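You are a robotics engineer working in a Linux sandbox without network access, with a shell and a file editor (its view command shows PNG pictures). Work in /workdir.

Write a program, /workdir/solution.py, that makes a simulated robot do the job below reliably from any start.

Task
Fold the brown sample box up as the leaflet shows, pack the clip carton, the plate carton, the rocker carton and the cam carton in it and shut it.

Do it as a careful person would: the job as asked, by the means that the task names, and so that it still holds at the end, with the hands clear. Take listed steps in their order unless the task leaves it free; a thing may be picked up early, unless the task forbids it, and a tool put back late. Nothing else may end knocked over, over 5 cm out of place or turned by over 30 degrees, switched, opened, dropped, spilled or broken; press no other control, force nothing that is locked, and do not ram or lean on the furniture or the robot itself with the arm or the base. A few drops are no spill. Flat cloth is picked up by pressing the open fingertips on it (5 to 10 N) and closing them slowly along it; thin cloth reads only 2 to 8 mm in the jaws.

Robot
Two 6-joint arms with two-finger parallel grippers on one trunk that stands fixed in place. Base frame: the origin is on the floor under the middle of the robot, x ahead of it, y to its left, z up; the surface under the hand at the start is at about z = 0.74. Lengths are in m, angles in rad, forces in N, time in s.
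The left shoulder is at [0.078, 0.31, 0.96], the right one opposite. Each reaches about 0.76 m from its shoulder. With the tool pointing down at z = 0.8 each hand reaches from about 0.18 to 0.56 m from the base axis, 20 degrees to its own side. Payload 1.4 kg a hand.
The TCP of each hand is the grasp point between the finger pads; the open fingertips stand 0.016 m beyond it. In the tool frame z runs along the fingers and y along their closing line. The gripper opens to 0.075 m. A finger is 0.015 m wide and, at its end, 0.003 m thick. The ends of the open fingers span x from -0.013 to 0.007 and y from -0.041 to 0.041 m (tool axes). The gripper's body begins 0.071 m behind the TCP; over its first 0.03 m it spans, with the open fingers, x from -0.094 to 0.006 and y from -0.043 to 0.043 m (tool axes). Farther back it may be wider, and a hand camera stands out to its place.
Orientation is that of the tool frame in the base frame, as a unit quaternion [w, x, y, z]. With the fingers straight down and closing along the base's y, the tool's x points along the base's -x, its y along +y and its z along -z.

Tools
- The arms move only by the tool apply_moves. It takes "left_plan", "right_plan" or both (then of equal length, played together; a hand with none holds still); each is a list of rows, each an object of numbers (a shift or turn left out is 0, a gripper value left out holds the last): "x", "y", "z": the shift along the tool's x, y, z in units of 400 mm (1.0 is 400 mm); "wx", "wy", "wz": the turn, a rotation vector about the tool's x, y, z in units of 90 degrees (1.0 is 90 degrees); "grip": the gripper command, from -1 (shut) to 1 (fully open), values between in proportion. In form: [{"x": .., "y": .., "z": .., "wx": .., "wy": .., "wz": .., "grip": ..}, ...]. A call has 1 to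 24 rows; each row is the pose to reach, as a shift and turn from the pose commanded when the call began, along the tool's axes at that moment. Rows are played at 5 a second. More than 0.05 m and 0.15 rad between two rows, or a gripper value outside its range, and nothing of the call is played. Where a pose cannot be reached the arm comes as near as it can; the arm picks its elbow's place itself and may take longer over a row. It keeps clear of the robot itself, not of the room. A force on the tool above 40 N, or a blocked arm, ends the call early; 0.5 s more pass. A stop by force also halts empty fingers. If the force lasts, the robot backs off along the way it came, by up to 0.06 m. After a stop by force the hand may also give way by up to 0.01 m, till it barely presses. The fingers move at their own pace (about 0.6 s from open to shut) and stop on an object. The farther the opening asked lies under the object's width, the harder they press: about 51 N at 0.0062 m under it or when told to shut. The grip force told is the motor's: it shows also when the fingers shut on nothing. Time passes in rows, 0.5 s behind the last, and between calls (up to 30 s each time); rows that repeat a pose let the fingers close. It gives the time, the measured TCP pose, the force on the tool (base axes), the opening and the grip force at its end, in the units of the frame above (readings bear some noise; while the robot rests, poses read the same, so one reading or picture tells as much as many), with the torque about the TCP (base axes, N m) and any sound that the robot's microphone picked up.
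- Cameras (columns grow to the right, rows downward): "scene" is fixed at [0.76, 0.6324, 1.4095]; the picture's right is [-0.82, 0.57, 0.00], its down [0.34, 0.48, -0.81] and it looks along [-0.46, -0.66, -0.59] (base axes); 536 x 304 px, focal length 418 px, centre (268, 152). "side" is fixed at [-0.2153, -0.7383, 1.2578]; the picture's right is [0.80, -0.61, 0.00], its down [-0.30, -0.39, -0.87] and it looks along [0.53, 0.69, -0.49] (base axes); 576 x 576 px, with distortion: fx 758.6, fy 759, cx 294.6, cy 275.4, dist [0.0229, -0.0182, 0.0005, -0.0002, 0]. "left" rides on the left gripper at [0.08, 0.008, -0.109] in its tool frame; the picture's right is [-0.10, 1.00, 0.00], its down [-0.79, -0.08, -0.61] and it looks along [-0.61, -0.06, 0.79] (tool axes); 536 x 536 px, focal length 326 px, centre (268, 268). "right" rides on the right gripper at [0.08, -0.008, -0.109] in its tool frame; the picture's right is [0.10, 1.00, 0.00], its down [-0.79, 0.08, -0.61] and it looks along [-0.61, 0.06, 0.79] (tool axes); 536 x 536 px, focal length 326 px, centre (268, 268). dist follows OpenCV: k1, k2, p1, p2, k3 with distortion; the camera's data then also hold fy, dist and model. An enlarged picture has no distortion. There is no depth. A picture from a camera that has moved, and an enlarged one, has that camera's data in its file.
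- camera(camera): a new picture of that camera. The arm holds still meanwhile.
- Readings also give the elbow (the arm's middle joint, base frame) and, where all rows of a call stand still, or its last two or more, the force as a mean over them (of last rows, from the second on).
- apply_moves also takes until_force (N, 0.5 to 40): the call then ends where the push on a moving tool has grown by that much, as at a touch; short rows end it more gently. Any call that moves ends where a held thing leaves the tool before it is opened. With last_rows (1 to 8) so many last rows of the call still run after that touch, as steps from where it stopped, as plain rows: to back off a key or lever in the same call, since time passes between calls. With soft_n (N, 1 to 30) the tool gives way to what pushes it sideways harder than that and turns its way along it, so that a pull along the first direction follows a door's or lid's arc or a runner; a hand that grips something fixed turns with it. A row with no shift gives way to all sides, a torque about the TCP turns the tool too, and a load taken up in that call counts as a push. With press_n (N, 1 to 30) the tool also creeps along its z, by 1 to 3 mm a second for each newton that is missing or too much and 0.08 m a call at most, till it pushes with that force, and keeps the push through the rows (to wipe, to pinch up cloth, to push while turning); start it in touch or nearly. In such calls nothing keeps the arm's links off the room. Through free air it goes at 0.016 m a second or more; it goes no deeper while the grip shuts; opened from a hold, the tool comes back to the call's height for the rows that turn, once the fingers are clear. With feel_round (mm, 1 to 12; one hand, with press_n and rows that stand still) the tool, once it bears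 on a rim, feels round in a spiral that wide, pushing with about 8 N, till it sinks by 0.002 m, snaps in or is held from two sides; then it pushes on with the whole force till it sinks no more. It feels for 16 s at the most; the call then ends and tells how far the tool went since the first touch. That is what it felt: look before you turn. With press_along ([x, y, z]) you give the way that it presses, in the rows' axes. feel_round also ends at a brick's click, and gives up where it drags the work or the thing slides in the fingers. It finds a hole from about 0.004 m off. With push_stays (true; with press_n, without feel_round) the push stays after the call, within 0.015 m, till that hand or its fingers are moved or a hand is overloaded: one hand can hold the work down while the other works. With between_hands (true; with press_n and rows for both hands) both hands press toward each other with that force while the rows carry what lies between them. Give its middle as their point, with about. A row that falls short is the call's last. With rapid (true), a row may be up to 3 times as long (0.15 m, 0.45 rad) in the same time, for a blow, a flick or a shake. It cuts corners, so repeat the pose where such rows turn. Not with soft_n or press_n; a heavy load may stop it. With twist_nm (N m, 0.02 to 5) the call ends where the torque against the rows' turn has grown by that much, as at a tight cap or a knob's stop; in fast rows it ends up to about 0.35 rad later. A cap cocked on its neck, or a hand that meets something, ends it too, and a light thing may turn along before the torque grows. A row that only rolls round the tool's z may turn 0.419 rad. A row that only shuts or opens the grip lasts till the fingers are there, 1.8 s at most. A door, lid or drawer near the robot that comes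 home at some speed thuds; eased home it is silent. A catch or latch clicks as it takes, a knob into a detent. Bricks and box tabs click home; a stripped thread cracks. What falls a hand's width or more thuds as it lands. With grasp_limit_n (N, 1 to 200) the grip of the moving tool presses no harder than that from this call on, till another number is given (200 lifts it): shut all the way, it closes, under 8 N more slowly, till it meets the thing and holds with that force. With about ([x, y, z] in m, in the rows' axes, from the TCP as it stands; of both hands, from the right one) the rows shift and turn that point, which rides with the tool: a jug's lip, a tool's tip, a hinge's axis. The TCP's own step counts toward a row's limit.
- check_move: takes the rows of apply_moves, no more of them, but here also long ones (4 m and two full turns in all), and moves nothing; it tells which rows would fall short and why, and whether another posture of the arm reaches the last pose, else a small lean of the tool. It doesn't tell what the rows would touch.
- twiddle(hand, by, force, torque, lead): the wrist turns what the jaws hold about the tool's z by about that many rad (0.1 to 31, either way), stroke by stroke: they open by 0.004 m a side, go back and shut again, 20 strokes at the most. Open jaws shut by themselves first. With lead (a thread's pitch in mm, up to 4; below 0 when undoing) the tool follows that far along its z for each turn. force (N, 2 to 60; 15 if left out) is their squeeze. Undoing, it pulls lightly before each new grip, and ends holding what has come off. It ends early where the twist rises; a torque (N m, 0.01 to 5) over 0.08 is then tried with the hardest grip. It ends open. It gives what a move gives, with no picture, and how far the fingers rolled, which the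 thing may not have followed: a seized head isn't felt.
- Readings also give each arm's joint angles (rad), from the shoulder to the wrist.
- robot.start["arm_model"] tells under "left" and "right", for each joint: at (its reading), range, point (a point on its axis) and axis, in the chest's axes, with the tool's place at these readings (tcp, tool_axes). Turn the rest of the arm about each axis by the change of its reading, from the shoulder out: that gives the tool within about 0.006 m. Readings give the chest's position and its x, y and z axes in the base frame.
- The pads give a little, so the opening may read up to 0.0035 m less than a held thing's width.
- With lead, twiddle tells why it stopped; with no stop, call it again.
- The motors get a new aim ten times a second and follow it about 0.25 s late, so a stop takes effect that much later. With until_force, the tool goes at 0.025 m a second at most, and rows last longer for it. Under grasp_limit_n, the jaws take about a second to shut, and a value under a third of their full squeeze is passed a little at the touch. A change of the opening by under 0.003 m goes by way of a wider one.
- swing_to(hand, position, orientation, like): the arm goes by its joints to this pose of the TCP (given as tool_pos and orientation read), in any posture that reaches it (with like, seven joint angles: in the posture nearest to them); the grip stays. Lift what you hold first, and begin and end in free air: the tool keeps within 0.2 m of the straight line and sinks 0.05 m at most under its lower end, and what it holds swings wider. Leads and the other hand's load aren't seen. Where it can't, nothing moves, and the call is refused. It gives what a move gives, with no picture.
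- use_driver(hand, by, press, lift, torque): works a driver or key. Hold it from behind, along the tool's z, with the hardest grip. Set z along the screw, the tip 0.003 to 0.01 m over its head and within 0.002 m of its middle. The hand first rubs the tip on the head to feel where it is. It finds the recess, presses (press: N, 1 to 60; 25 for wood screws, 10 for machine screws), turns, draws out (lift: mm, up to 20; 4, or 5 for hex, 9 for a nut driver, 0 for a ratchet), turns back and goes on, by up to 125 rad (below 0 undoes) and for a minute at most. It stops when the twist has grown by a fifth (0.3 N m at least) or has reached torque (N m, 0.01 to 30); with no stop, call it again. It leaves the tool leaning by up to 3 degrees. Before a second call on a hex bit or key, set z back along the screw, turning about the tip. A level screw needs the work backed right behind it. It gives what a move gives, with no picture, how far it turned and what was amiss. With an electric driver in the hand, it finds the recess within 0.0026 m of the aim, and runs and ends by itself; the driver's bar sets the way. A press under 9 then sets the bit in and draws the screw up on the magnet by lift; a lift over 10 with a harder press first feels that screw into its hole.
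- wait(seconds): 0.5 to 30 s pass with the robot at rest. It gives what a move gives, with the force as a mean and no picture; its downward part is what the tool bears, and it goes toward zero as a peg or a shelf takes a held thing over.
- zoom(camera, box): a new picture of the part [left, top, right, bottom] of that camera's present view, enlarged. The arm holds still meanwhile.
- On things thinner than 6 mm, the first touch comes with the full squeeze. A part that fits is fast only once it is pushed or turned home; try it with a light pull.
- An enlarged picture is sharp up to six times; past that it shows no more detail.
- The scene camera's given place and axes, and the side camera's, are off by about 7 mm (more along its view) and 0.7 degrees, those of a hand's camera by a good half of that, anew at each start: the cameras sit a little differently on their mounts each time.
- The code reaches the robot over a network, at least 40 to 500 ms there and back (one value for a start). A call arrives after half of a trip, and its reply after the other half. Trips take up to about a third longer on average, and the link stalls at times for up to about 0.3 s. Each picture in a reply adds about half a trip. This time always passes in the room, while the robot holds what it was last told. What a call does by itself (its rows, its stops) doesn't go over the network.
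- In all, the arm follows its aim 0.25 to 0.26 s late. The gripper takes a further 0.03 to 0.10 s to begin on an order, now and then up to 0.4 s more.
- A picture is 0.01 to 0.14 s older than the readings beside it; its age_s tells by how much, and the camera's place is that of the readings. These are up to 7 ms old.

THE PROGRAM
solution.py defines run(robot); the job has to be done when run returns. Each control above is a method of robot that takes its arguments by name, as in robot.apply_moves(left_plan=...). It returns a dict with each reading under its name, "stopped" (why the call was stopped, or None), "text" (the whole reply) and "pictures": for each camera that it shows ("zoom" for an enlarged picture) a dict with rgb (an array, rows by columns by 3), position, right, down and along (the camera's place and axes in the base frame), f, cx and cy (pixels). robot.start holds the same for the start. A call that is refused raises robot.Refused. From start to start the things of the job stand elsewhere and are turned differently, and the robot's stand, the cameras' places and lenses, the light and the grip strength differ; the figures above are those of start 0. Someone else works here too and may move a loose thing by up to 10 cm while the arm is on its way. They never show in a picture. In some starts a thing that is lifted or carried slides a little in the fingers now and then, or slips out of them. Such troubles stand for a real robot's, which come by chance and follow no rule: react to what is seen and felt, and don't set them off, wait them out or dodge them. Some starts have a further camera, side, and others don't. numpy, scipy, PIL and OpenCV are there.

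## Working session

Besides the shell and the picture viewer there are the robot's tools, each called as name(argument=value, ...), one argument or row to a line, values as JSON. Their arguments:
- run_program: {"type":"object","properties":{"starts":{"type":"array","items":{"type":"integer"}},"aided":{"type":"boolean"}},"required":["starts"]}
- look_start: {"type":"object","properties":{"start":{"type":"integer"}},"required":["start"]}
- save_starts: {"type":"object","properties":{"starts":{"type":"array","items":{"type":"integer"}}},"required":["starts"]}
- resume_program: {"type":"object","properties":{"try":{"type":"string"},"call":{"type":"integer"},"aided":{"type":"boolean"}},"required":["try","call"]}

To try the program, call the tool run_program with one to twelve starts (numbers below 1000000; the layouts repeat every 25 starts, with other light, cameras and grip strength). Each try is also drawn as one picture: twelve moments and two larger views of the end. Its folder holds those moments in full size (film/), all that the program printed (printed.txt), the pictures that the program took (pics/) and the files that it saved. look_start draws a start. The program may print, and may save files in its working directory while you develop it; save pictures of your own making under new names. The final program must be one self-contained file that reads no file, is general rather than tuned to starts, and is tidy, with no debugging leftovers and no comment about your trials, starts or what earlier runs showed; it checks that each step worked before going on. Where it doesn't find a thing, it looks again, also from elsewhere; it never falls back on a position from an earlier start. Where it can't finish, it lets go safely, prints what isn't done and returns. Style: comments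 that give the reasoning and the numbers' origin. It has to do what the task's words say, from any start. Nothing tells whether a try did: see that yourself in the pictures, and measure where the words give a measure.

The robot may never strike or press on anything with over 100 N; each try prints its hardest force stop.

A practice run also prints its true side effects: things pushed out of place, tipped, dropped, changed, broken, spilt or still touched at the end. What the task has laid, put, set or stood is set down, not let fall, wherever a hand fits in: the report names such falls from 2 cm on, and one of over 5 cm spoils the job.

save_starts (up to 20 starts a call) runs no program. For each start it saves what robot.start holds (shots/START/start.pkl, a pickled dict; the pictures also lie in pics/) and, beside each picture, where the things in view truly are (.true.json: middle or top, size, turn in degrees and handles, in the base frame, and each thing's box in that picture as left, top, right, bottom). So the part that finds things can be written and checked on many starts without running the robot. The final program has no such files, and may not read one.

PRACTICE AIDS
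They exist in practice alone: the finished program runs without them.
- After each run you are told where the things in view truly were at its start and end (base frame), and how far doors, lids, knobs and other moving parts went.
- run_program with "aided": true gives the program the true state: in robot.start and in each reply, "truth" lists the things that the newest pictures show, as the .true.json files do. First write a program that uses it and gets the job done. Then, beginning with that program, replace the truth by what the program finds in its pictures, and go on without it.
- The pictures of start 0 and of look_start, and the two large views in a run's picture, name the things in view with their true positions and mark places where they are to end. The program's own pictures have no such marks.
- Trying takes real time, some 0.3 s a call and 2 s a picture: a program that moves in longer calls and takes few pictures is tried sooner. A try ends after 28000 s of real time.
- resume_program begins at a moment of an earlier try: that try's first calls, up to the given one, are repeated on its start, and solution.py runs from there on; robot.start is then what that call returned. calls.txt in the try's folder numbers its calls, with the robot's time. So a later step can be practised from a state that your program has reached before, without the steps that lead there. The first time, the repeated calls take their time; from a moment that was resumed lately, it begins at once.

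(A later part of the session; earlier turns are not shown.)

run_program(
  starts=[11],
  aided=true,
)

```text
start 11: the program ran to its end; ended at 33 s after 20 calls; force stops 0; side effects: none; picture: runs/005_start11/film.png
truly, at the start (base frame, m): brown sample box middle [0.326, -0.135, 0.741], turned 179.0 degrees; clip carton middle [0.424, 0.205, 0.75], turned -6.0 degrees; brown sample box inside top [0.326, -0.136, 0.743], turned 179.0 degrees; plate carton middle [0.568, 0.138, 0.75], turned 155.0 degrees; rocker carton middle [0.296, 0.133, 0.75], turned -175.0 degrees; cam carton middle [0.393, 0.101, 0.75], turned -72.0 degrees; brown sample box right front ear middle [0.228, -0.032, 0.741], turned to -0.0 degrees (shut 90.0, open 0.0); rocker middle [0.405, 0.303, 0.747], turned -84.0 degrees; brown sample box front wall middle [0.327, -0.035, 0.741], turned to -0.0 degrees (shut 90.0, open 0.0); brown sample box wall top middle [0.328, -0.01, 0.741], turned to -0.0 degrees (shut 90.0, open 0.0); dimmer knob middle [0.33, 0.35, 0.747], turned -90.0 degrees; brown sample box right side middle [0.227, -0.134, 0.741], turned to 0.0 degrees (shut 90.0, open 0.0); brown sample box inner wall middle [0.328, 0.016, 0.741], turned to 0.0 degrees (shut 90.0, open 0.0); rocker middle [0.405, 0.359, 0.747], turned -94.0 degrees; lamp lens middle [0.33, 0.41, 0.746], turned -90.0 degrees; rocker middle [0.405, 0.415, 0.747], turned -87.0 degrees
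truly, at the end (base frame, m): brown sample box middle [0.326, -0.135, 0.742], turned 179.0 degrees; clip carton middle [0.424, 0.205, 0.75], turned -6.0 degrees; brown sample box inside top [0.326, -0.136, 0.743], turned 179.0 degrees; plate carton middle [0.568, 0.138, 0.75], turned 155.0 degrees; rocker carton middle [0.296, 0.133, 0.75], turned -175.0 degrees; cam carton middle [0.393, 0.101, 0.75], turned -72.0 degrees; brown sample box right front ear middle [0.228, -0.032, 0.742], turned to 0.0 degrees (shut 90.0, open 0.0); brown sample box front wall middle [0.327, -0.035, 0.742], turned to 0.0 degrees (shut 90.0, open 0.0); brown sample box wall top middle [0.328, -0.01, 0.742], turned to 0.0 degrees (shut 90.0, open 0.0); brown sample box right side middle [0.227, -0.134, 0.742], turned to 0.0 degrees (shut 90.0, open 0.0); brown sample box inner wall middle [0.328, 0.016, 0.742], turned to 0.0 degrees (shut 90.0, open 0.0); brown sample box left front ear middle [0.426, -0.034, 0.742], turned to 0.0 degrees (shut 90.0, open 0.0); brown sample box left side middle [0.425, -0.136, 0.742], turned to -0.0 degrees (shut 90.0, open 0.0); brown sample box right back ear middle [0.226, -0.232, 0.742], turned to -0.0 degrees (shut 90.0, open 0.0); brown sample box back wall middle [0.325, -0.234, 0.742], turned to -0.0 degrees (shut 90.0, open 0.0); rocker middle [0.405, 0.303, 0.747], turned -84.0 degrees
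truly, parts that move: brown sample box right front ear turns from 90 (shut) to 0 (open) degrees: -0 at the start, -0 to -0 on the way, 0 at the end; brown sample box front wall turns from 90 (shut) to 0 (open) degrees: -0 at the start, -0 to -0 on the way, 0 at the end; brown sample box wall top turns from 90 (shut) to 0 (open) degrees: -0 at the start, -0 to -0 on the way, 0 at the end; brown sample box right side turns from 90 (shut) to 0 (open) degrees: 0 at the start, 0 to 0 on the way, 0 at the end; brown sample box inner wall turns from 90 (shut) to 0 (open) degrees: 0 at the start, 0 to 0 on the way, 0 at the end; brown sample box left front ear turns from 90 (shut) to 0 (open) degrees: -0 at the start, -0 to -0 on the way, 0 at the end; brown sample box left side turns from 90 (shut) to 0 (open) degrees: 0 at the start, 0 to 0 on the way, -0 at the end; brown sample box right back ear turns from 90 (shut) to 0 (open) degrees: -0 at the start, -0 to -0 on the way, -0 at the end
t angles: [0.773, 0.607, 0.0, 1.976, 0.553, 1.569, 0.77]
right_elbow: [0.1821, -0.181, 1.1769]
right joints allow a turn about the tool's z of: [1.222, -2.967]
chest position: [0.0001, -0.0001, 0.96]
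chest axes: [[1.0, 0.0, 0.0], [0.0, 1.0, 0.0], [0.0, 0.0, 1.0]]
stopped in row 22 (right hand): the force on the tool changed by as much as was asked; the commanded pose now lies on the row's line, as far along as the tool got
0.9690685272216797 []
time: 16.0
left_tool_pos: [0.3573, 0.2549, 0.951]
left_orientation: [-0.008, 0.001, 1.0, 0.001]
left_contact_force: [-0.4, 0.9, -0.3]
left_mean force: [-0.07, 0.33, -0.23]
left_wrist_torque: [-0.01, 0.02, 0.03]
left_opening: 0.075
left_gripper_force: 0.0
left_joint angles: [0.131, 0.295, 0.0, 1.602, 1.26, 1.569, 0.129]
left_elbow: [0.156, 0.287, 1.213]
right_tool_pos: [0.2685, -0.0538, 0.7605]
right_orientation: [0.003, -0.002, 1.0, 0.003]
right_contact_force: [1.2, 2.1, 0.7]
right_mean force: [0.94, 1.58, 0.92]
right_wrist_torque: [-0.05, -0.01, -0.03]
right_opening: 0.0
right_gripper_force: 34.6
right_joint angles: [0.773, 0.606, 0.0, 1.979, 0.55, 1.571, 0.768]
right_elbow: [0.1821, -0.181, 1.1769]
right joints allow a turn about the tool's z of: [1.222, -2.967]
chest position: [0.0001, -0.0001, 0.96]
chest axes: [[1.0, 0.0, 0.0], [0.0, 1.0, 0.0], [0.0, 0.0, 1.0]]
0.8052883148193359 [0.2686, -0.0538, 0.7604] [1.3, 1.0, 2.7] [0.003, -0.002, 1.0, 0.004]
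0.8656778335571289 [0.2685, -0.0538, 0.7602] [0.3, -0.6, 4.2] [0.003, -0.002, 1.0, 0.004]
0.8420228958129883 [0.2685, -0.0539, 0.76] [-1.2, -0.8, 8.6] [0.003, -0.002, 1.0, 0.004]
1.0040817260742188 [0.2684, -0.0539, 0.7598] [-1.6, -1.4, 10.5] [0.002, -0.002, 1.0, 0.004]
0.8500030040740967 [0.2684, -0.0539, 0.76] [-0.2, -0.5, 8.2] [0.002, -0.002, 1.0, 0.004]
0.7876219749450684 [0.2686, -0.0541, 0.7602] [0.5, 0.7, 5.5] [0.002, -0.002, 1.0, 0.004]
0.8052189350128174 [0.269, -0.0541, 0.7606] [0.8, 1.8, 0.4] [0.002, -0.002, 1.0, 0.004]
0.9348893165588379 [0.2687, -0.054, 0.7605] [1.2, 1.7, 1.0] [0.002, -0.002, 1.0, 0.004]
0.6863346099853516 [0.2678, -0.0547, 0.7625] [0.5, 0.6, -0.5] [0.001, -0.002, 1.0, 0.003]
0.5300586223602295 [0.2672, -0.0547, 0.7659] [0.7, 1.1, -0.8] [0.001, -0.003, 1.0, 0.003]
0.48056912422180176 [0.2658, -0.0571, 0.7694] [-0.2, 0.2, -1.5] [-0.002, -0.003, 1.0, -0.003]
0.6497151851654053 [0.2664, -0.0563, 0.7731] [0.8, -0.1, -0.2] [-0.002, -0.003, 1.0, -0.003]
0.48224687576293945 [0.266, -0.056, 0.778] [1.4, -0.5, -0.8] [-0.002, -0.003, 1.0, -0.003]
```

```bash
cd /workdir; grep -v -E "^(left_|chest|right_elbow)" runs/005*/printed.txt | cut -c1-600; ls runs/005*/pics
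```

```text
0.4278111457824707 <class 'dict'> ['stopped', 'text', 'time', 'left_tool_pos', 'left_orientation', 'left_contact_force', 'left_wrist_torque', 'left_opening', 'left_gripper_force', 'left_joint angles', 'left_elbow', 'right_tool_pos', 'right_orientation', 'right_contact_force', 'right_wrist_torque', 'right_opening', 'right_gripper_force', 'right_joint angles', 'right_elbow', "right joints allow a turn about the tool's z of", 'chest position', 'chest axes', 'truth', 'pictures'] <class 'dict'> []
time: 1.0
right_tool_pos: [0.2675, -0.0543, 0.9145]
right_orientation: [0.003, -0.002, 1.0, 0.001]
right_contact_force: [-0.3, 1.1, 0.9]
right_wrist_torque: [-0.06, 0.02, 0.01]
right_opening: 0.075
right_gripper_force: 0.0
right_joint angles: [0.777, 0.325, 0.0, 1.707, 1.105, 1.574, 0.771]
right joints allow a turn about the tool's z of: [1.222, -2.967]
truth 16
0.1620621681213379 ['stopped', 'text', 'right hand would fall short', 'truth', 'pictures']
right hand would fall short: row 1, 2 (row 1: joint 4 at its end (1 is at the shoulder); short by 0.025 m and 0.0 rad; no clear posture reaches the last pose from here)
0.11035704612731934 ['stopped', 'text', 'every row is in reach', 'truth', 'pictures']
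every row is in reach
0.5018978118896484 ['stopped', 'text', 'taken', 'truth', 'pictures']
taken
truth ['brown sample box', 'clip carton', 'brown sample box inside', 'plate carton', 'rocker carton', 'cam carton', 'brown sample box right front ear', 'brown sample box front wall', 'brown sample box wall top', 'brown sample box right side', 'brown sample box inner wall', 'rocker', 'dimmer knob', 'rocker', 'brown sample box left front ear', 'brown sample box left side']
1.864945650100708 ['stopped', 'text', 'time', 'left_tool_pos', 'left_orientation', 'left_contact_force', 'left_mean force', 'left_wrist_torque', 'left_opening', 'left_gripper_force', 'left_joint angles', 'left_elbow', 'right_tool_pos', 'right_orientation', 'right_contact_force', 'right_mean force', 'right_wrist_torque', 'right_opening', 'right_gripper_force', 'right_joint angles', 'right_elbow', 'chest position', 'chest axes', 'truth', 'pictures']
time: 7.2
right_tool_pos: [0.2675, -0.0546, 0.9144]
right_orientation: [0.003, -0.002, 1.0, 0.001]
right_contact_force: [0.1, 0.5, 0.4]
right_mean force: [0.05, 0.21, 0.52]
right_wrist_torque: [-0.02, 0.01, -0.02]
right_opening: 0.075
right_gripper_force: 0.2
right_joint angles: [0.775, 0.325, 0.0, 1.707, 1.105, 1.574, 0.771]
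3.1772658824920654 []
time: 14.7
right_tool_pos: [0.2683, -0.0536, 0.7606]
right_orientation: [0.002, -0.002, 1.0, 0.003]
right_contact_force: [1.4, 0.4, 0.5]
right_wrist_torque: [-0.02, 0.01, -0.02]
right_opening: 0.0
right_gripper_force: 34.0
right_joint angles: [0.773, 0.607, 0.0, 1.976, 0.553, 1.569, 0.77]
right joints allow a turn about the tool's z of: [1.222, -2.967]
stopped in row 22 (right hand): the force on the tool changed by as much as was asked; the commanded pose now lies on the row's line, as far along as the tool got
0.9690685272216797 []
time: 16.0
right_tool_pos: [0.2685, -0.0538, 0.7605]
right_orientation: [0.003, -0.002, 1.0, 0.003]
right_contact_force: [1.2, 2.1, 0.7]
right_mean force: [0.94, 1.58, 0.92]
right_wrist_torque: [-0.05, -0.01, -0.03]
right_opening: 0.0
right_gripper_force: 34.6
right_joint angles: [0.773, 0.606, 0.0, 1.979, 0.55, 1.571, 0.768]
right joints allow a turn about the tool's z of: [1.222, -2.967]
0.8052883148193359 [0.2686, -0.0538, 0.7604] [1.3, 1.0, 2.7] [0.003, -0.002, 1.0, 0.004]
0.8656778335571289 [0.2685, -0.0538, 0.7602] [0.3, -0.6, 4.2] [0.003, -0.002, 1.0, 0.004]
0.8420228958129883 [0.2685, -0.0539, 0.76] [-1.2, -0.8, 8.6] [0.003, -0.002, 1.0, 0.004]
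1.0040817260742188 [0.2684, -0.0539, 0.7598] [-1.6, -1.4, 10.5] [0.002, -0.002, 1.0, 0.004]
0.8500030040740967 [0.2684, -0.0539, 0.76] [-0.2, -0.5, 8.2] [0.002, -0.002, 1.0, 0.004]
0.7876219749450684 [0.2686, -0.0541, 0.7602] [0.5, 0.7, 5.5] [0.002, -0.002, 1.0, 0.004]
0.8052189350128174 [0.269, -0.0541, 0.7606] [0.8, 1.8, 0.4] [0.002, -0.002, 1.0, 0.004]
0.9348893165588379 [0.2687, -0.054, 0.7605] [1.2, 1.7, 1.0] [0.002, -0.002, 1.0, 0.004]
0.6863346099853516 [0.2678, -0.0547, 0.7625] [0.5, 0.6, -0.5] [0.001, -0.002, 1.0, 0.003]
0.5300586223602295 [0.2672, -0.0547, 0.7659] [0.7, 1.1, -0.8] [0.001, -0.003, 1.0, 0.003]
0.48056912422180176 [0.2658, -0.0571, 0.7694] [-0.2, 0.2, -1.5] [-0.002, -0.003, 1.0, -0.003]
0.6497151851654053 [0.2664, -0.0563, 0.7731] [0.8, -0.1, -0.2] [-0.002, -0.003, 1.0, -0.003]
0.48224687576293945 [0.266, -0.056, 0.778] [1.4, -0.5, -0.8] [-0.002, -0.003, 1.0, -0.003]
000_left.json
000_left.png
000_right.json
000_right.png
000_scene.json
000_scene.png
000_side.json
000_side.png
004_right.json
004_right.png
```

```bash
cd /workdir; cat > t3.py <<'E'
import pickle,numpy as np
from scipy.spatial.transform import Rotation as Ro
for s in [0,1,2,7,12]:
    st=pickle.load(open(f'shots/{s}/start.pkl','rb'))
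    for h in ('left','right'):
        m=st['arm_model'][h]; P=np.array(m['point']);A=np.array(m['axis']);T=np.array(m['tool_axes']);tcp=np.array(m['tcp'])
        # J5/J6 intersection
        t=np.linalg.lstsq(np.c_[A[5],-A[6]],P[6]-P[5],rcond=None)[0]; W=P[5]+t[0]*A[5]; W2=P[6]+t[1]*A[6]
        q=st[h+'_orientation']; R=Ro.from_quat(q[1:]+q[:1]).as_matrix()
        c=st['pictures'][h]
        print(s,h,P[0],np.linalg.norm(P[3]-P[1]).round(4),np.linalg.norm(P[4]-P[3]).round(4),np.linalg.norm(W-P[4]).round(4),((W-P[4])@A[5]).round(4),(W-W2).round(4),(T@(tcp-W)).round(4),(R.T@(c['position']-st[h+'_tool_pos'])).round(4),(R.T@c['right']).round(3),(R.T@c['along']).round(3),c['f'],c['cx'],c['cy'],c.get('dist'),c['rgb'].shape)
for s in range(25):
    st=pickle.load(open(f'shots/{s}/start.pkl','rb'))
    print(s,[(k,c['f'],c['rgb'].shape[:2],c.get('model')) for k,c in st['pictures'].items()],st['pictures']['side']['position'])
E
python3 t3.py
```

```text
0 left [ 0.06    0.3    -0.0409] 0.2641 0.2522 0.074 0.0 [ 0. -0. -0.] [ 0.044  -0.      0.1663] [ 0.0789  0.0079 -0.11  ] [-0.097  0.995 -0.001] [-0.61  -0.059  0.79 ] 326.3 268.0 268.0 None (536, 536, 3)
0 right [ 0.06   -0.3    -0.0409] 0.264 0.2522 0.074 0.0 [ 0. -0. -0.] [ 0.044  -0.      0.1664] [ 0.0804 -0.0075 -0.1101] [0.099 0.995 0.001] [-0.61  0.06  0.79] 326.3 268.0 268.0 None (536, 536, 3)
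1 left [ 0.06    0.3    -0.0409] 0.2639 0.2523 0.0739 -0.0 [ 0.      0.0001 -0.    ] [0.044  0.     0.1664] [ 0.081   0.0074 -0.1099] [-0.098  0.995  0.001] [-0.609 -0.061  0.791] 326.3 268.0 268.0 None (536, 536, 3)
1 right [ 0.06   -0.3    -0.0409] 0.264 0.2523 0.074 0.0 [ 0. -0. -0.] [ 0.0439 -0.      0.1663] [ 0.0797 -0.0075 -0.1101] [0.097 0.995 0.002] [-0.609  0.057  0.791] 326.3 268.0 268.0 None (536, 536, 3)
2 left [ 0.06    0.3    -0.0409] 0.264 0.2522 0.074 0.0 [ 0. -0. -0.] [ 0.044  -0.      0.1663] [ 0.0813  0.0087 -0.1104] [-0.098  0.995  0.001] [-0.608 -0.061  0.792] 326.3 268.0 268.0 None (536, 536, 3)
2 right [ 0.06   -0.3    -0.0409] 0.264 0.2523 0.0741 0.0 [ 0. -0. -0.] [ 0.044  -0.      0.1663] [ 0.08   -0.0081 -0.1104] [0.097 0.995 0.001] [-0.609  0.059  0.791] 326.3 268.0 268.0 None (536, 536, 3)
7 left [ 0.06    0.3    -0.0409] 0.264 0.2523 0.074 0.0 [ 0.     -0.0001 -0.    ] [0.0439 0.     0.1663] [ 0.0797  0.009  -0.1101] [-0.097  0.995  0.001] [-0.609 -0.06   0.791] 326.3 268.0 268.0 None (536, 536, 3)
7 right [ 0.06   -0.3    -0.0409] 0.264 0.2522 0.0739 0.0 [ 0. -0. -0.] [0.0439 0.     0.1663] [ 0.0801 -0.0078 -0.1099] [0.098 0.995 0.001] [-0.609  0.059  0.791] 326.3 268.0 268.0 None (536, 536, 3)
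12 left [ 0.06    0.3    -0.0409] 0.264 0.2522 0.074 -0.0 [-0. -0. -0.] [0.044  0.     0.1662] [ 0.0808  0.0093 -0.1097] [-0.1    0.995  0.   ] [-0.609 -0.061  0.791] 326.3 268.0 268.0 None (536, 536, 3)
12 right [ 0.06   -0.3    -0.0409] 0.264 0.2521 0.074 -0.0001 [-0.  0. -0.] [0.0441 0.     0.1664] [ 0.0803 -0.0078 -0.1102] [ 0.095  0.995 -0.002] [-0.609  0.06   0.791] 326.3 268.0 268.0 None (536, 536, 3)
0 [('scene', 417.6, (304, 536), None), ('right', 326.3, (536, 536), None), ('left', 326.3, (536, 536), None), ('side', 758.6, (576, 576), 'radial')] [-0.2153 -0.7383  1.2578]
1 [('scene', 359.1, (304, 536), None), ('right', 326.3, (536, 536), None), ('left', 326.3, (536, 536), None), ('side', 589.2, (576, 576), 'radial')] [0.7538 0.6666 1.1044]
2 [('scene', 398.0, (304, 536), None), ('right', 326.3, (536, 536), None), ('left', 326.3, (536, 536), None), ('side', 700.5, (576, 576), 'radial')] [ 0.0117 -0.8573  1.1589]
3 [('scene', 392.3, (304, 536), None), ('right', 326.3, (536, 536), None), ('left', 326.3, (536, 536), None), ('side', 593.1, (576, 576), 'radial')] [0.5847 0.7242 1.0966]
4 [('scene', 335.3, (304, 536), None), ('right', 326.3, (536, 536), None), ('left', 326.3, (536, 536), None), ('side', 586.2, (576, 576), 'radial')] [0.9288 0.6259 1.1014]
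5 [('scene', 408.7, (304, 536), None), ('right', 326.3, (536, 536), None), ('left', 326.3, (536, 536), None), ('side', 792.9, (576, 576), 'radial')] [0.3183 1.5034 1.5209]
6 [('scene', 324.3, (304, 536), None), ('right', 326.3, (536, 536), None), ('left', 326.3, (536, 536), None), ('side', 792.9, (576, 576), 'radial')] [ 0.0205 -1.2156  1.381 ]
7 [('scene', 417.6, (304, 536), None), ('right', 326.3, (536, 536), None), ('left', 326.3, (536, 536), None), ('side', 711.6, (576, 576), 'radial')] [-0.0661 -0.8402  1.1349]
8 [('scene', 417.6, (304, 536), None), ('right', 326.3, (536, 536), None), ('left', 326.3, (536, 536), None), ('side', 792.9, (576, 576), 'radial')] [ 0.6859 -1.2108  1.3807]
9 [('scene', 319.8, (304, 536), None), ('right', 326.3, (536, 536), None), ('left', 326.3, (536, 536), None), ('side', 792.9, (576, 576), 'radial')] [0.3945 0.8743 1.171 ]
10 [('scene', 417.6, (304, 536), None), ('right', 326.3, (536, 536), None), ('left', 326.3, (536, 536), None), ('side', 632.8, (576, 576), 'radial')] [0.1226 0.0387 1.8383]
11 [('scene', 310.7, (304, 536), None), ('right', 326.3, (536, 536), None), ('left', 326.3, (536, 536), None), ('side', 792.9, (576, 576), 'radial')] [-0.3514 -1.4958  1.2302]
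12 [('scene', 417.6, (304, 536), None), ('right', 326.3, (536, 536), None), ('left', 326.3, (536, 536), None), ('side', 582.4, (576, 576), 'radial')] [ 0.1614 -0.5956  1.1584]
13 [('scene', 308.9, (304, 536), None), ('right', 326.3, (536, 536), None), ('left', 326.3, (536, 536), None), ('side', 792.9, (576, 576), 'radial')] [-0.2109 -1.6253  1.1783]
14 [('scene', 417.6, (304, 536), None), ('right', 326.3, (536, 536), None), ('left', 326.3, (536, 536), None), ('side', 792.9, (576, 576), 'radial')] [0.4803 0.9494 1.0484]
15 [('scene', 402.3, (304, 536), None), ('right', 326.3, (536, 536), None), ('left', 326.3, (536, 536), None), ('side', 792.9, (576, 576), 'radial')] [-0.0399 -0.8065  1.2288]
16 [('scene', 336.2, (304, 536), None), ('right', 326.3, (536, 536), None), ('left', 326.3, (536, 536), None), ('side', 792.9, (576, 576), 'radial')] [-0.7045 -0.2294  2.1504]
17 [('scene', 417.6, (304, 536), None), ('right', 326.3, (536, 536), None), ('left', 326.3, (536, 536), None), ('side', 602.6, (576, 576), 'radial')] [1.1403 0.2958 1.1819]
18 [('scene', 417.6, (304, 536), None), ('right', 326.3, (536, 536), None), ('left', 326.3, (536, 536), None), ('side', 792.9, (576, 576), 'radial')] [0.7714 0.6109 1.0397]
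19 [('scene', 406.7, (304, 536), None), ('right', 326.3, (536, 536), None), ('left', 326.3, (536, 536), None), ('side', 488.6, (576, 576), 'radial')] [0.9715 0.5547 1.1141]
20 [('scene', 417.6, (304, 536), None), ('right', 326.3, (536, 536), None), ('left', 326.3, (536, 536), None), ('side', 590.7, (576, 576), 'radial')] [0.7343 0.7133 1.2481]
21 [('scene', 417.6, (304, 536), None), ('right', 326.3, (536, 536), None), ('left', 326.3, (536, 536), None), ('side', 549.7, (576, 576), 'radial')] [0.2012 0.6719 1.0882]
22 [('scene', 417.6, (304, 536), None), ('right', 326.3, (536, 536), None), ('left', 326.3, (536, 536), None), ('side', 792.9, (576, 576), 'radial')] [0.4427 1.2001 1.1219]
23 [('scene', 417.6, (304, 536), None), ('right', 326.3, (536, 536), None), ('left', 326.3, (536, 536), None), ('side', 681.8, (576, 576), 'radial')] [-0.0168 -0.8932  1.0886]
24 [('scene', 417.6, (304, 536), None), ('right', 326.3, (536, 536), None), ('left', 326.3, (536, 536), None), ('side', 767.5, (576, 576), 'radial')] [ 0.2502 -0.991   1.059 ]
```

```bash
mkdir -p /workdir/src /workdir/exp; cd /workdir; cat > src/00_head.py <<'E'
import math

import cv2
import numpy as np
from scipy import ndimage, optimize
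from scipy.spatial.transform import Rotation

MM = 1e-3
DEG = math.pi / 180
X, Y, Z = np.eye(3)


# ---------------------------------------------------------------- poses (4 x 4 matrices)

def unit(v):
    v = np.asarray(v, float)
    return v / np.linalg.norm(v)


def rot(vector):
    """Rotation matrix of a rotation vector."""
    return cv2.Rodrigues(np.asarray(vector, float))[0]


def rotvec(R):
    return Rotation.from_matrix(R).as_rotvec()


def pose(R=np.eye(3), p=(0, 0, 0)):
    T = np.eye(4)
    T[:3, :3], T[:3, 3] = R, p
    return T


def inv(T):
    return pose(T[:3, :3].T, -T[:3, :3].T @ T[:3, 3])


def apply(T, points):
    return np.asarray(points, float) @ T[:3, :3].T + T[:3, 3]


def blend(A, B, t):
    """The pose a fraction t of the way from A to B."""
    turn = rotvec(A[:3, :3].T @ B[:3, :3])
    return pose(A[:3, :3] @ rot(t * turn), A[:3, 3] + t * (B[:3, 3] - A[:3, 3]))


def gap(A, B):
    """Distance and angle between two poses."""
    cos = (np.trace(A[:3, :3].T @ B[:3, :3]) - 1) / 2
    return np.linalg.norm(A[:3, 3] - B[:3, 3]), math.acos(min(1.0, max(-1.0, cos)))


def wrap(angle, period=2 * math.pi):
    return (angle + period / 2) % period - period / 2


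E
cat > src/10_kin.py <<'E'
# ---------------------------------------------------------------- arm kinematics

# Link sizes, worked out from robot.start["arm_model"]; both arms are built alike.
SHOULDER_OUT, UPPER_ARM, WRIST_LINK = 0.02, 0.264, 0.074
FOREARM, FOREARM_KINK = math.hypot(0.245, 0.06), math.atan2(0.06, 0.245)
WRIST_TO_TCP = np.array([0.044, 0.0, 0.1663])
ARM_BASE = {"left": np.array([0.06, 0.3, 0.96]), "right": np.array([0.06, -0.3, 0.96])}
JOINT_LOW = np.array([-2.583, -1.536, 0.035, -1.536, -1.536, -2.059])
JOINT_HIGH = np.array([2.583, 2.059, 3.054, 1.536, 1.536, 2.059])


def chain(side, q):
    """Points on the six joints' axes, those axes, and the tool's pose.

    The joints are counted the same way for both arms: yaw, shoulder, elbow, wrist pitch,
    wrist sideways (0 is straight) and roll.
    """
    c, s = math.cos(q[0]), math.sin(q[0])
    out, across = np.array([c, s, 0.0]), np.array([-s, c, 0.0])

    def lean(angle):
        return math.sin(angle) * out + math.cos(angle) * Z

    shoulder = ARM_BASE[side] + SHOULDER_OUT * out
    elbow = shoulder + UPPER_ARM * lean(q[1])
    wrist = elbow + FOREARM * lean(q[1] + q[2] - FOREARM_KINK)
    pitch = q[1] + q[2] + q[3]
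    link, x0 = lean(pitch), lean(pitch + math.pi / 2)
    knuckle = wrist + WRIST_LINK * link
    z = math.cos(q[4]) * link - math.sin(q[4]) * across
    y0 = math.cos(q[4]) * across + math.sin(q[4]) * link
    x = math.cos(q[5]) * x0 + math.sin(q[5]) * y0
    y = math.cos(q[5]) * y0 - math.sin(q[5]) * x0
    R = np.array([x, y, z]).T
    points = np.array([ARM_BASE[side], shoulder, elbow, wrist, knuckle, knuckle])
    axes = np.array([Z, across, across, across, x0, z])
    return points, axes, pose(R, knuckle + R @ WRIST_TO_TCP)


def joints_for(side, T):
    """Joint angles for a tool pose (elbow up), and the least room to a limit (rad; < 0: out of reach)."""
    R = T[:3, :3]
    knuckle = T[:3, 3] - R @ WRIST_TO_TCP - ARM_BASE[side]
    yaw = math.atan2(knuckle[1], knuckle[0])
    c, s = math.cos(yaw), math.sin(yaw)
    out, across = np.array([c, s, 0.0]), np.array([-s, c, 0.0])
    z = R[:, 2]
    sideways = math.asin(min(1.0, max(-1.0, -z @ across)))
    pitch = math.atan2(z @ out, z[2]) % (2 * math.pi)
    x0 = math.cos(pitch) * out - math.sin(pitch) * Z
    roll = math.atan2(-R[:, 1] @ x0, R[:, 0] @ x0)
    r = knuckle @ out - SHOULDER_OUT - WRIST_LINK * math.sin(pitch)
    h = knuckle[2] - WRIST_LINK * math.cos(pitch)
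    cos = (r * r + h * h - UPPER_ARM ** 2 - FOREARM ** 2) / (2 * UPPER_ARM * FOREARM)
    bend = math.acos(min(1.0, max(-1.0, cos)))
    lift = math.atan2(r, h) - math.atan2(FOREARM * math.sin(bend), UPPER_ARM + FOREARM * math.cos(bend))
    q = np.array([yaw, lift, bend + FOREARM_KINK, pitch - lift - bend - FOREARM_KINK, sideways, roll])
    return q, min((q - JOINT_LOW).min(), (JOINT_HIGH - q).min(), 1 - cos)


E
cat > exp/arm0.py <<'E'
import pickle, time, os
LOG=open('log.txt','w')
def log(*a):
    print(*a,file=LOG); LOG.flush()
np.set_printoptions(precision=4,suppress=True,linewidth=200)
SIDES=('left','right')
class Rig:
    def __init__(s,robot):
        s.robot=robot; s.r=dict(robot.start); s.truth={}; s.take(robot.start); s.shots=[]
        s.cmd={h:s.read(h) for h in SIDES}
        if robot.start['time']==0:
            for h in SIDES: s.cmd[h][:3,:3]=np.diag([-1.,1,-1])
        s.grip={h:s.r[h+'_opening'] for h in SIDES}
    def take(s,r):
        s.r.update(r); s.last=r
        for t in r.get('truth',[]): s.truth[t['name'].replace('brown sample box','').strip()]=dict(t,t=s.r['time'])
        if r.get('stopped'): log('  stopped:',r['stopped'][:150])
        for l in r['text'].split('\n'):
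            if 'sound' in l or 'heard' in l or 'click' in l: log('  ',l)
    def read(s,h):
        q=list(s.r[h+'_orientation']); return pose(Rotation.from_quat(q[1:]+q[:1]).as_matrix(),s.r[h+'_tool_pos'])
    def angles(s):
        return {k:v['now'] for k,v in s.truth.items() if 'now' in v and v['t']==s.r['time'] and abs(v['now'])>0}
    def play(s,paths,**kw):
        """paths: {hand:[(T,grip),...]}"""
        n=max(len(p) for p in paths.values())
        for i in range(0,n,24):
            args={}
            for h,p in paths.items():
                p=(p+[p[-1]]*n)[:n][i:i+24]; rows=[]
                for T,g in p:
                    D=inv(s.cmd[h])@T; w=rotvec(D[:3,:3])/(math.pi/2); d=D[:3,3]/0.4
                    rows.append(dict(zip(('x','y','z','wx','wy','wz','grip'),map(float,[*d,*w,np.clip(g/0.0375-1,-1,1)]))))
                args[h+'_plan']=rows
            r=s.robot.apply_moves(**args,**kw); s.take(r)
            for h,p in paths.items():
                p=(p+[p[-1]]*n)[:n][i:i+24]
                if r['stopped']:
                    pts=[s.cmd[h]]+[T for T,g in p]; now=s.read(h)
                    c=[blend(a,b,t) for a,b in zip(pts,pts[1:]) for t in np.linspace(0,1,21)]
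                    s.cmd[h]=min(c,key=lambda T:gap(T,now)[0]**2+(0.1*gap(T,now)[1])**2)
                else: s.cmd[h]=p[-1][0].copy()
                s.grip[h]=p[-1][1]
            if r['stopped']: return False
        return True
    def path(s,h,way,step=0.03,turn=0.12):
        A,g0=s.cmd[h],s.grip[h]; out=[]
        for w in way:
            B,g=w if isinstance(w,tuple) else (w,g0)
            d,a=gap(A,B); n=max(1,int(math.ceil(max(d/step,a/turn,abs(g-g0)/step/2))))
            out+=[(blend(A,B,(i+1)/n),g0+(g-g0)*(i+1)/n) for i in range(n)]; A,g0=B,g
        m=min(joints_for(h,T)[1] for T,g in out)
        if m<0: log('  OUT OF REACH',h,m)
        return out
    def go(s,h,*way,step=0.03,turn=0.12,**kw):
        return s.play({h:s.path(h,way,step,turn)},**kw)
    def pic(s,cam,tag=''):
        r=s.robot.camera(camera=cam); s.take(r); c=r['pictures'][cam]
        s.shots.append(dict(cam=cam,tag=tag,pic=c,r={k:v for k,v in s.r.items() if k!='pictures'},cmd={h:s.cmd[h].copy() for h in SIDES},truth=dict(s.truth))); return c
    def zoom(s,cam,p,size,tag=''):
        c=s.robot.start['pictures'].get(cam) if cam in('scene','side') else None
        if c is None: c=s.pic(cam); s.robot.start['pictures'][cam]=c
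        d=np.array([c['right'],c['down'],c['along']])@(np.array(p)-c['position']); u,v=c['cx']+c['f']*d[0]/d[2],c['cy']+c['f']*d[1]/d[2]
        H,W=c['rgb'].shape[:2]; b=min(H/2,c['f']*size/2/d[2]); a=b*W/H
        u=np.clip(u,a,W-a); v=np.clip(v,b,H-b)
        r=s.robot.zoom(camera=cam,box=[int(u-a),int(v-b),int(u+a),int(v+b)]); s.take(r); c=r['pictures']['zoom']
        s.shots.append(dict(cam=cam,tag=tag,pic=c,r={k:v for k,v in s.r.items() if k!='pictures'},cmd={h:s.cmd[h].copy() for h in SIDES},truth=dict(s.truth))); return c
    def save(s): pickle.dump(s.shots,open('shots.pkl','wb'))
def hand(p,yaw=0,tilt=(0,0),tip=(0,0,0)):
    """yaw deg about z; tilt: fingers point toward this horizontal vector (deg)"""
    R=rot(np.cross(-Z,[tilt[0]*DEG,tilt[1]*DEG,0]))@rot(Z*yaw*DEG)@np.diag([-1.,1,-1])
    return pose(R,np.array(p)-R@np.array(tip))
def run(robot):
    g=Rig(robot)
    try: main(g)
    finally: g.save()
E
cat > exp/e1.py <<'E'
def main(g):
    for h in SIDES: log(h,joints_for(h,g.read(h)),g.r[h+'_joint angles'])
    c=np.array([0.326,-0.135,0.743])
    rng=np.random.default_rng(0)
    g.go('left',hand([0.35,0.35,0.95]))
    g.go('right',hand([0.33,0.05,0.92]))
    for y in (-0.26,-0.16,-0.06,0.04,0.13):
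        for x in (-0.07,0.07): g.zoom('scene',c+[x,y,0],0.15,'blank')
    for h in ('right','left'):
        n=0
        while n<22:
            yaw=rng.uniform(-100,100)+(30 if h=='right' else -50); tilt=rng.uniform(-45,45,2)
            T=hand([0,0,0],yaw,tilt); al=T[:3,:3]@np.array([-0.35,0,0.93]); 
            if al[2]>-0.6 or T[2,2]>-0.6: continue
            cam=c+[0,0.03,0]-al*rng.uniform(0.22,0.33); T[:3,3]=cam-T[:3,:3]@np.array([0.08,0,-0.11])
            if T[2,3]<0.80 or cam[0]<0.2 or T[0,3]>0.42: continue
            way=[blend(g.cmd[h],T,t) for t in np.linspace(0,1,20)]
            if min(joints_for(h,w)[1] for w in way)<0.08 or max(chain(h,joints_for(h,w)[0])[0][3:,0].max() for w in way)>0.52: continue
            if min(apply(w,[0.08,0,-0.11])[0] for w in way)<0.18: continue
            g.go(h,T,T); g.pic(h,'cal'); n+=1
            log(h,(g.read(h)[:3,3]-T[:3,3])*1000,gap(g.read(h),T)[1]/DEG,joints_for(h,g.read(h))[0],g.r[h+'_joint angles'])
        if h=='right': g.go(h,hand([0.33,-0.2,0.92]),hand([0.33,-0.5,0.92]))
E
cat > mk.sh <<'E'
#!/bin/bash
cat "$@" > /workdir/solution.py && python3 -m py_compile /workdir/solution.py
E
chmod +x mk.sh; ./mk.sh src/00_head.py src/10_kin.py exp/arm0.py exp/e1.py
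```

```text
(no output)
```

run_program(
  starts=[11],
  aided=true,
)

```text
start 11: the program ran to its end; ended at 156 s after 105 calls; force stops 0; side effects: none; picture: runs/006_start11/film.png
truly, at the start (base frame, m): brown sample box middle [0.326, -0.135, 0.741], turned 179.0 degrees; clip carton middle [0.424, 0.205, 0.75], turned -6.0 degrees; brown sample box inside top [0.326, -0.136, 0.743], turned 179.0 degrees; plate carton middle [0.568, 0.138, 0.75], turned 155.0 degrees; rocker carton middle [0.296, 0.133, 0.75], turned -175.0 degrees; cam carton middle [0.393, 0.101, 0.75], turned -72.0 degrees; brown sample box right front ear middle [0.228, -0.032, 0.741], turned to -0.0 degrees (shut 90.0, open 0.0); rocker middle [0.405, 0.303, 0.747], turned -84.0 degrees; brown sample box front wall middle [0.327, -0.035, 0.741], turned to -0.0 degrees (shut 90.0, open 0.0); brown sample box wall top middle [0.328, -0.01, 0.741], turned to -0.0 degrees (shut 90.0, open 0.0); dimmer knob middle [0.33, 0.35, 0.747], turned -90.0 degrees; brown sample box right side middle [0.227, -0.134, 0.741], turned to 0.0 degrees (shut 90.0, open 0.0); brown sample box inner wall middle [0.328, 0.016, 0.741], turned to 0.0 degrees (shut 90.0, open 0.0); rocker middle [0.405, 0.359, 0.747], turned -94.0 degrees; lamp lens middle [0.33, 0.41, 0.746], turned -90.0 degrees; rocker middle [0.405, 0.415, 0.747], turned -87.0 degrees
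truly, at the end (base frame, m): brown sample box middle [0.326, -0.135, 0.741], turned 179.0 degrees; clip carton middle [0.424, 0.205, 0.75], turned -6.0 degrees; brown sample box inside top [0.326, -0.136, 0.743], turned 179.0 degrees; plate carton middle [0.568, 0.138, 0.75], turned 155.0 degrees; rocker carton middle [0.296, 0.133, 0.75], turned -175.0 degrees; cam carton middle [0.393, 0.101, 0.75], turned -72.0 degrees; brown sample box front wall middle [0.327, -0.035, 0.741], turned to -0.0 degrees (shut 90.0, open 0.0); brown sample box wall top middle [0.328, -0.01, 0.741], turned to -0.0 degrees (shut 90.0, open 0.0); brown sample box inner wall middle [0.328, 0.016, 0.741], turned to 0.0 degrees (shut 90.0, open 0.0); brown sample box right front ear middle [0.228, -0.032, 0.741], turned to -0.0 degrees (shut 90.0, open 0.0); brown sample box right side middle [0.227, -0.134, 0.741], turned to 0.0 degrees (shut 90.0, open 0.0); brown sample box left front ear middle [0.426, -0.034, 0.741], turned to -0.0 degrees (shut 90.0, open 0.0); brown sample box left side middle [0.425, -0.136, 0.741], turned to 0.0 degrees (shut 90.0, open 0.0); brown sample box lid flap middle [0.323, -0.417, 0.741], turned to 0.0 degrees (shut 90.0, open 0.0); brown sample box back wall middle [0.325, -0.234, 0.741], turned to -0.0 degrees (shut 90.0, open 0.0); brown sample box right back ear middle [0.226, -0.232, 0.741], turned to 0.0 degrees (shut 90.0, open 0.0)
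truly, parts that move: brown sample box right front ear turns from 90 (shut) to 0 (open) degrees: -0 at the start, -0 to -0 on the way, -0 at the end; brown sample box front wall turns from 90 (shut) to 0 (open) degrees: -0 at the start, -0 to -0 on the way, -0 at the end; brown sample box wall top turns from 90 (shut) to 0 (open) degrees: -0 at the start, -0 to -0 on the way, -0 at the end; brown sample box right side turns from 90 (shut) to 0 (open) degrees: 0 at the start, 0 to 0 on the way, 0 at the end; brown sample box inner wall turns from 90 (shut) to 0 (open) degrees: 0 at the start, 0 to 0 on the way, 0 at the end; brown sample box left front ear turns from 90 (shut) to 0 (open) degrees: -0 at the start, -0 to -0 on the way, -0 at the end; brown sample box left side turns from 90 (shut) to 0 (open) degrees: 0 at the start, 0 to 0 on the way, 0 at the end; brown sample box back wall turns from 90 (shut) to 0 (open) degrees: -0 at the start, -0 to -0 on the way, -0 at the end
```

```bash
cd /workdir; ls runs/006*; cat runs/006*/log.txt | cut -c1-170 | awk 'NR<12 || (NR>26 && NR<34) || /stopped|REACH/'
```

```text
calls.txt
film
film.png
log.txt
pics
printed.txt
shots.pkl
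solution.py
left (array([-0.1319,  0.2955,  1.6028,  1.2594,  0.0001, -0.1299]), np.float64(0.2765519679194681)) [0.131, 0.295, 0.0, 1.602, 1.26, 1.569, 0.129]
right (array([0.7749, 0.3048, 1.5865, 1.2488, 0.0042, 0.7709]), np.float64(0.28722318427980675)) [0.775, 0.307, 0.0, 1.585, 1.25, 1.574, 0.77]
right [1.3014 2.5365 1.6983] 0.4440963801929231 [ 0.5908  0.9693  1.0792  1.415  -0.0728 -0.0883] [0.59, 0.97, 0.0, 1.079, 1.415, 1.497, -0.089]
right [0.8547 0.7275 0.1018] 0.5102552609651176 [ 0.5851 -0.0665  2.3739  0.4771 -0.1067 -0.5682] [0.583, -0.066, 0.0, 2.374, 0.478, 1.463, -0.571]
right [0.0128 0.2549 0.5672] 0.9244966501818024 [ 0.0997  0.5391  1.8942  0.8368 -0.6169  0.086 ] [0.099, 0.539, 0.0, 1.895, 0.836, 0.955, 0.086]
right [-0.0222 -1.4753  0.9572] 0.6051759810306931 [0.8669 0.4447 1.6213 1.2304 0.2996 1.7886] [0.867, 0.445, 0.0, 1.621, 1.232, 1.871, 1.791]
right [1.3374 0.272  1.1947] 0.6873576686736738 [-0.0497  0.0774  2.5378  0.3199 -0.6658  0.8741] [-0.051, 0.077, 0.0, 2.538, 0.323, 0.904, 0.874]
right [-0.9535 -0.432  -0.4561] 0.4460311790636565 [ 0.785   0.3969  1.6861  1.1472  0.0864 -1.317 ] [0.784, 0.398, 0.0, 1.684, 1.148, 1.655, -1.316]
right [1.4055 0.2771 0.4673] 0.7611325914153858 [ 0.2731  0.1519  2.17    0.6524 -0.412  -0.2166] [0.272, 0.152, 0.0, 2.169, 0.653, 1.157, -0.218]
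right [0.241  0.8753 0.6787] 0.3368821194608681 [ 1.1113  0.1485  2.3626  0.417   0.4588 -0.8247] [1.112, 0.148, 0.0, 2.361, 0.417, 2.03, -0.824]
right [0.5465 0.3057 0.5838] 0.9172830785469057 [-0.0459  0.442   1.9985  0.8749 -0.7134 -0.1043] [-0.045, 0.442, 0.0, 1.998, 0.876, 0.857, -0.105]
left [-2.1186  0.216   0.7288] 1.0181333173277132 [-0.5618  0.8459  1.1003  1.2473  0.603  -0.4702] [0.562, 0.845, 0.0, 1.101, 1.246, 0.969, 0.471]
left [-1.1398 -0.1401 -1.2342] 1.4574615847658725 [-0.5942  0.7614  1.306   1.0279  0.5819 -0.4282] [0.593, 0.759, 0.0, 1.309, 1.025, 0.988, 0.429]
left [-1.0262  0.2802 -0.1703] 1.3404472194737953 [-0.786   0.395   1.8445  0.5376  0.258  -0.9651] [0.785, 0.396, 0.0, 1.845, 0.538, 1.312, 0.963]
left [-2.5409  0.213   1.9139] 1.347981589425784 [-1.3357  0.9539  0.9752  1.2272 -0.5001  0.4375] [1.335, 0.953, 0.0, 0.977, 1.225, 2.072, -0.438]
left [-1.0115  0.1552 -2.2561] 0.9674544575897291 [-0.7095  0.6432  1.3636  0.9949  0.4273  0.3012] [0.71, 0.642, 0.0, 1.363, 0.995, 1.145, -0.3]
left [-3.691   1.1617  1.8758] 1.12165368573036 [-1.0036  0.9522  0.9622  1.1174  0.0526  0.3727] [1.004, 0.951, 0.0, 0.963, 1.117, 1.518, -0.374]
left [-0.8414  0.4777 -1.5015] 1.0218281863280443 [-0.6598  0.5471  1.478   0.9614  0.4696  0.4281] [0.66, 0.55, 0.0, 1.477, 0.963, 1.1, -0.429]
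```

```bash
cd /workdir; cat > t4.py <<'E'
exec(open('src/00_head.py').read()); exec(open('src/10_kin.py').read())
import pickle
S=pickle.load(open('runs/006_start11/shots.pkl','rb'))
B=pose(rot(Z*-0.8*DEG),[0.326,-0.135,0.743])
def P(c): 
    R=np.array([c['right'],c['down'],c['along']]); return np.array([[c['f'],0,c['cx']-.5],[0,c['f'],c['cy']-.5],[0,0,1]])@np.c_[R,-R@c['position']]
k=3; W,H=540*k,300*k
# px (col,row) -> box (u,v): v=210-col/k ; u=150-row/k
A=np.array([[0,-MM/k,0.15],[-MM/k,0,0.21],[0,0,0],[0,0,1]])
out=np.zeros((H,W,3));wt=np.zeros((H,W,1))
for s in S:
    if s['tag']!='blank': continue
    im=s['pic']['rgb'][...,::-1].copy(); Hh=P(s['pic'])@B@A
    w=cv2.warpPerspective(im,Hh,(W,H),flags=cv2.INTER_CUBIC|cv2.WARP_INVERSE_MAP); m=cv2.erode(cv2.warpPerspective(np.ones(im.shape[:2],np.uint8),Hh,(W,H),flags=cv2.WARP_INVERSE_MAP),np.ones((9,9)))[...,None]
    out+=w*m; wt+=m
cv2.imwrite('v/blank.png',(out/np.maximum(wt,1)).astype(np.uint8))
ims=[cv2.resize(s['pic']['rgb'][...,::-1],(400,400)) for s in S if s['tag']=='cal']
cv2.imwrite('v/cal.png',np.vstack([np.hstack(ims[i:i+4]) for i in (0,4,24)]))
E
python3 t4.py
```

```text
(no output)
```

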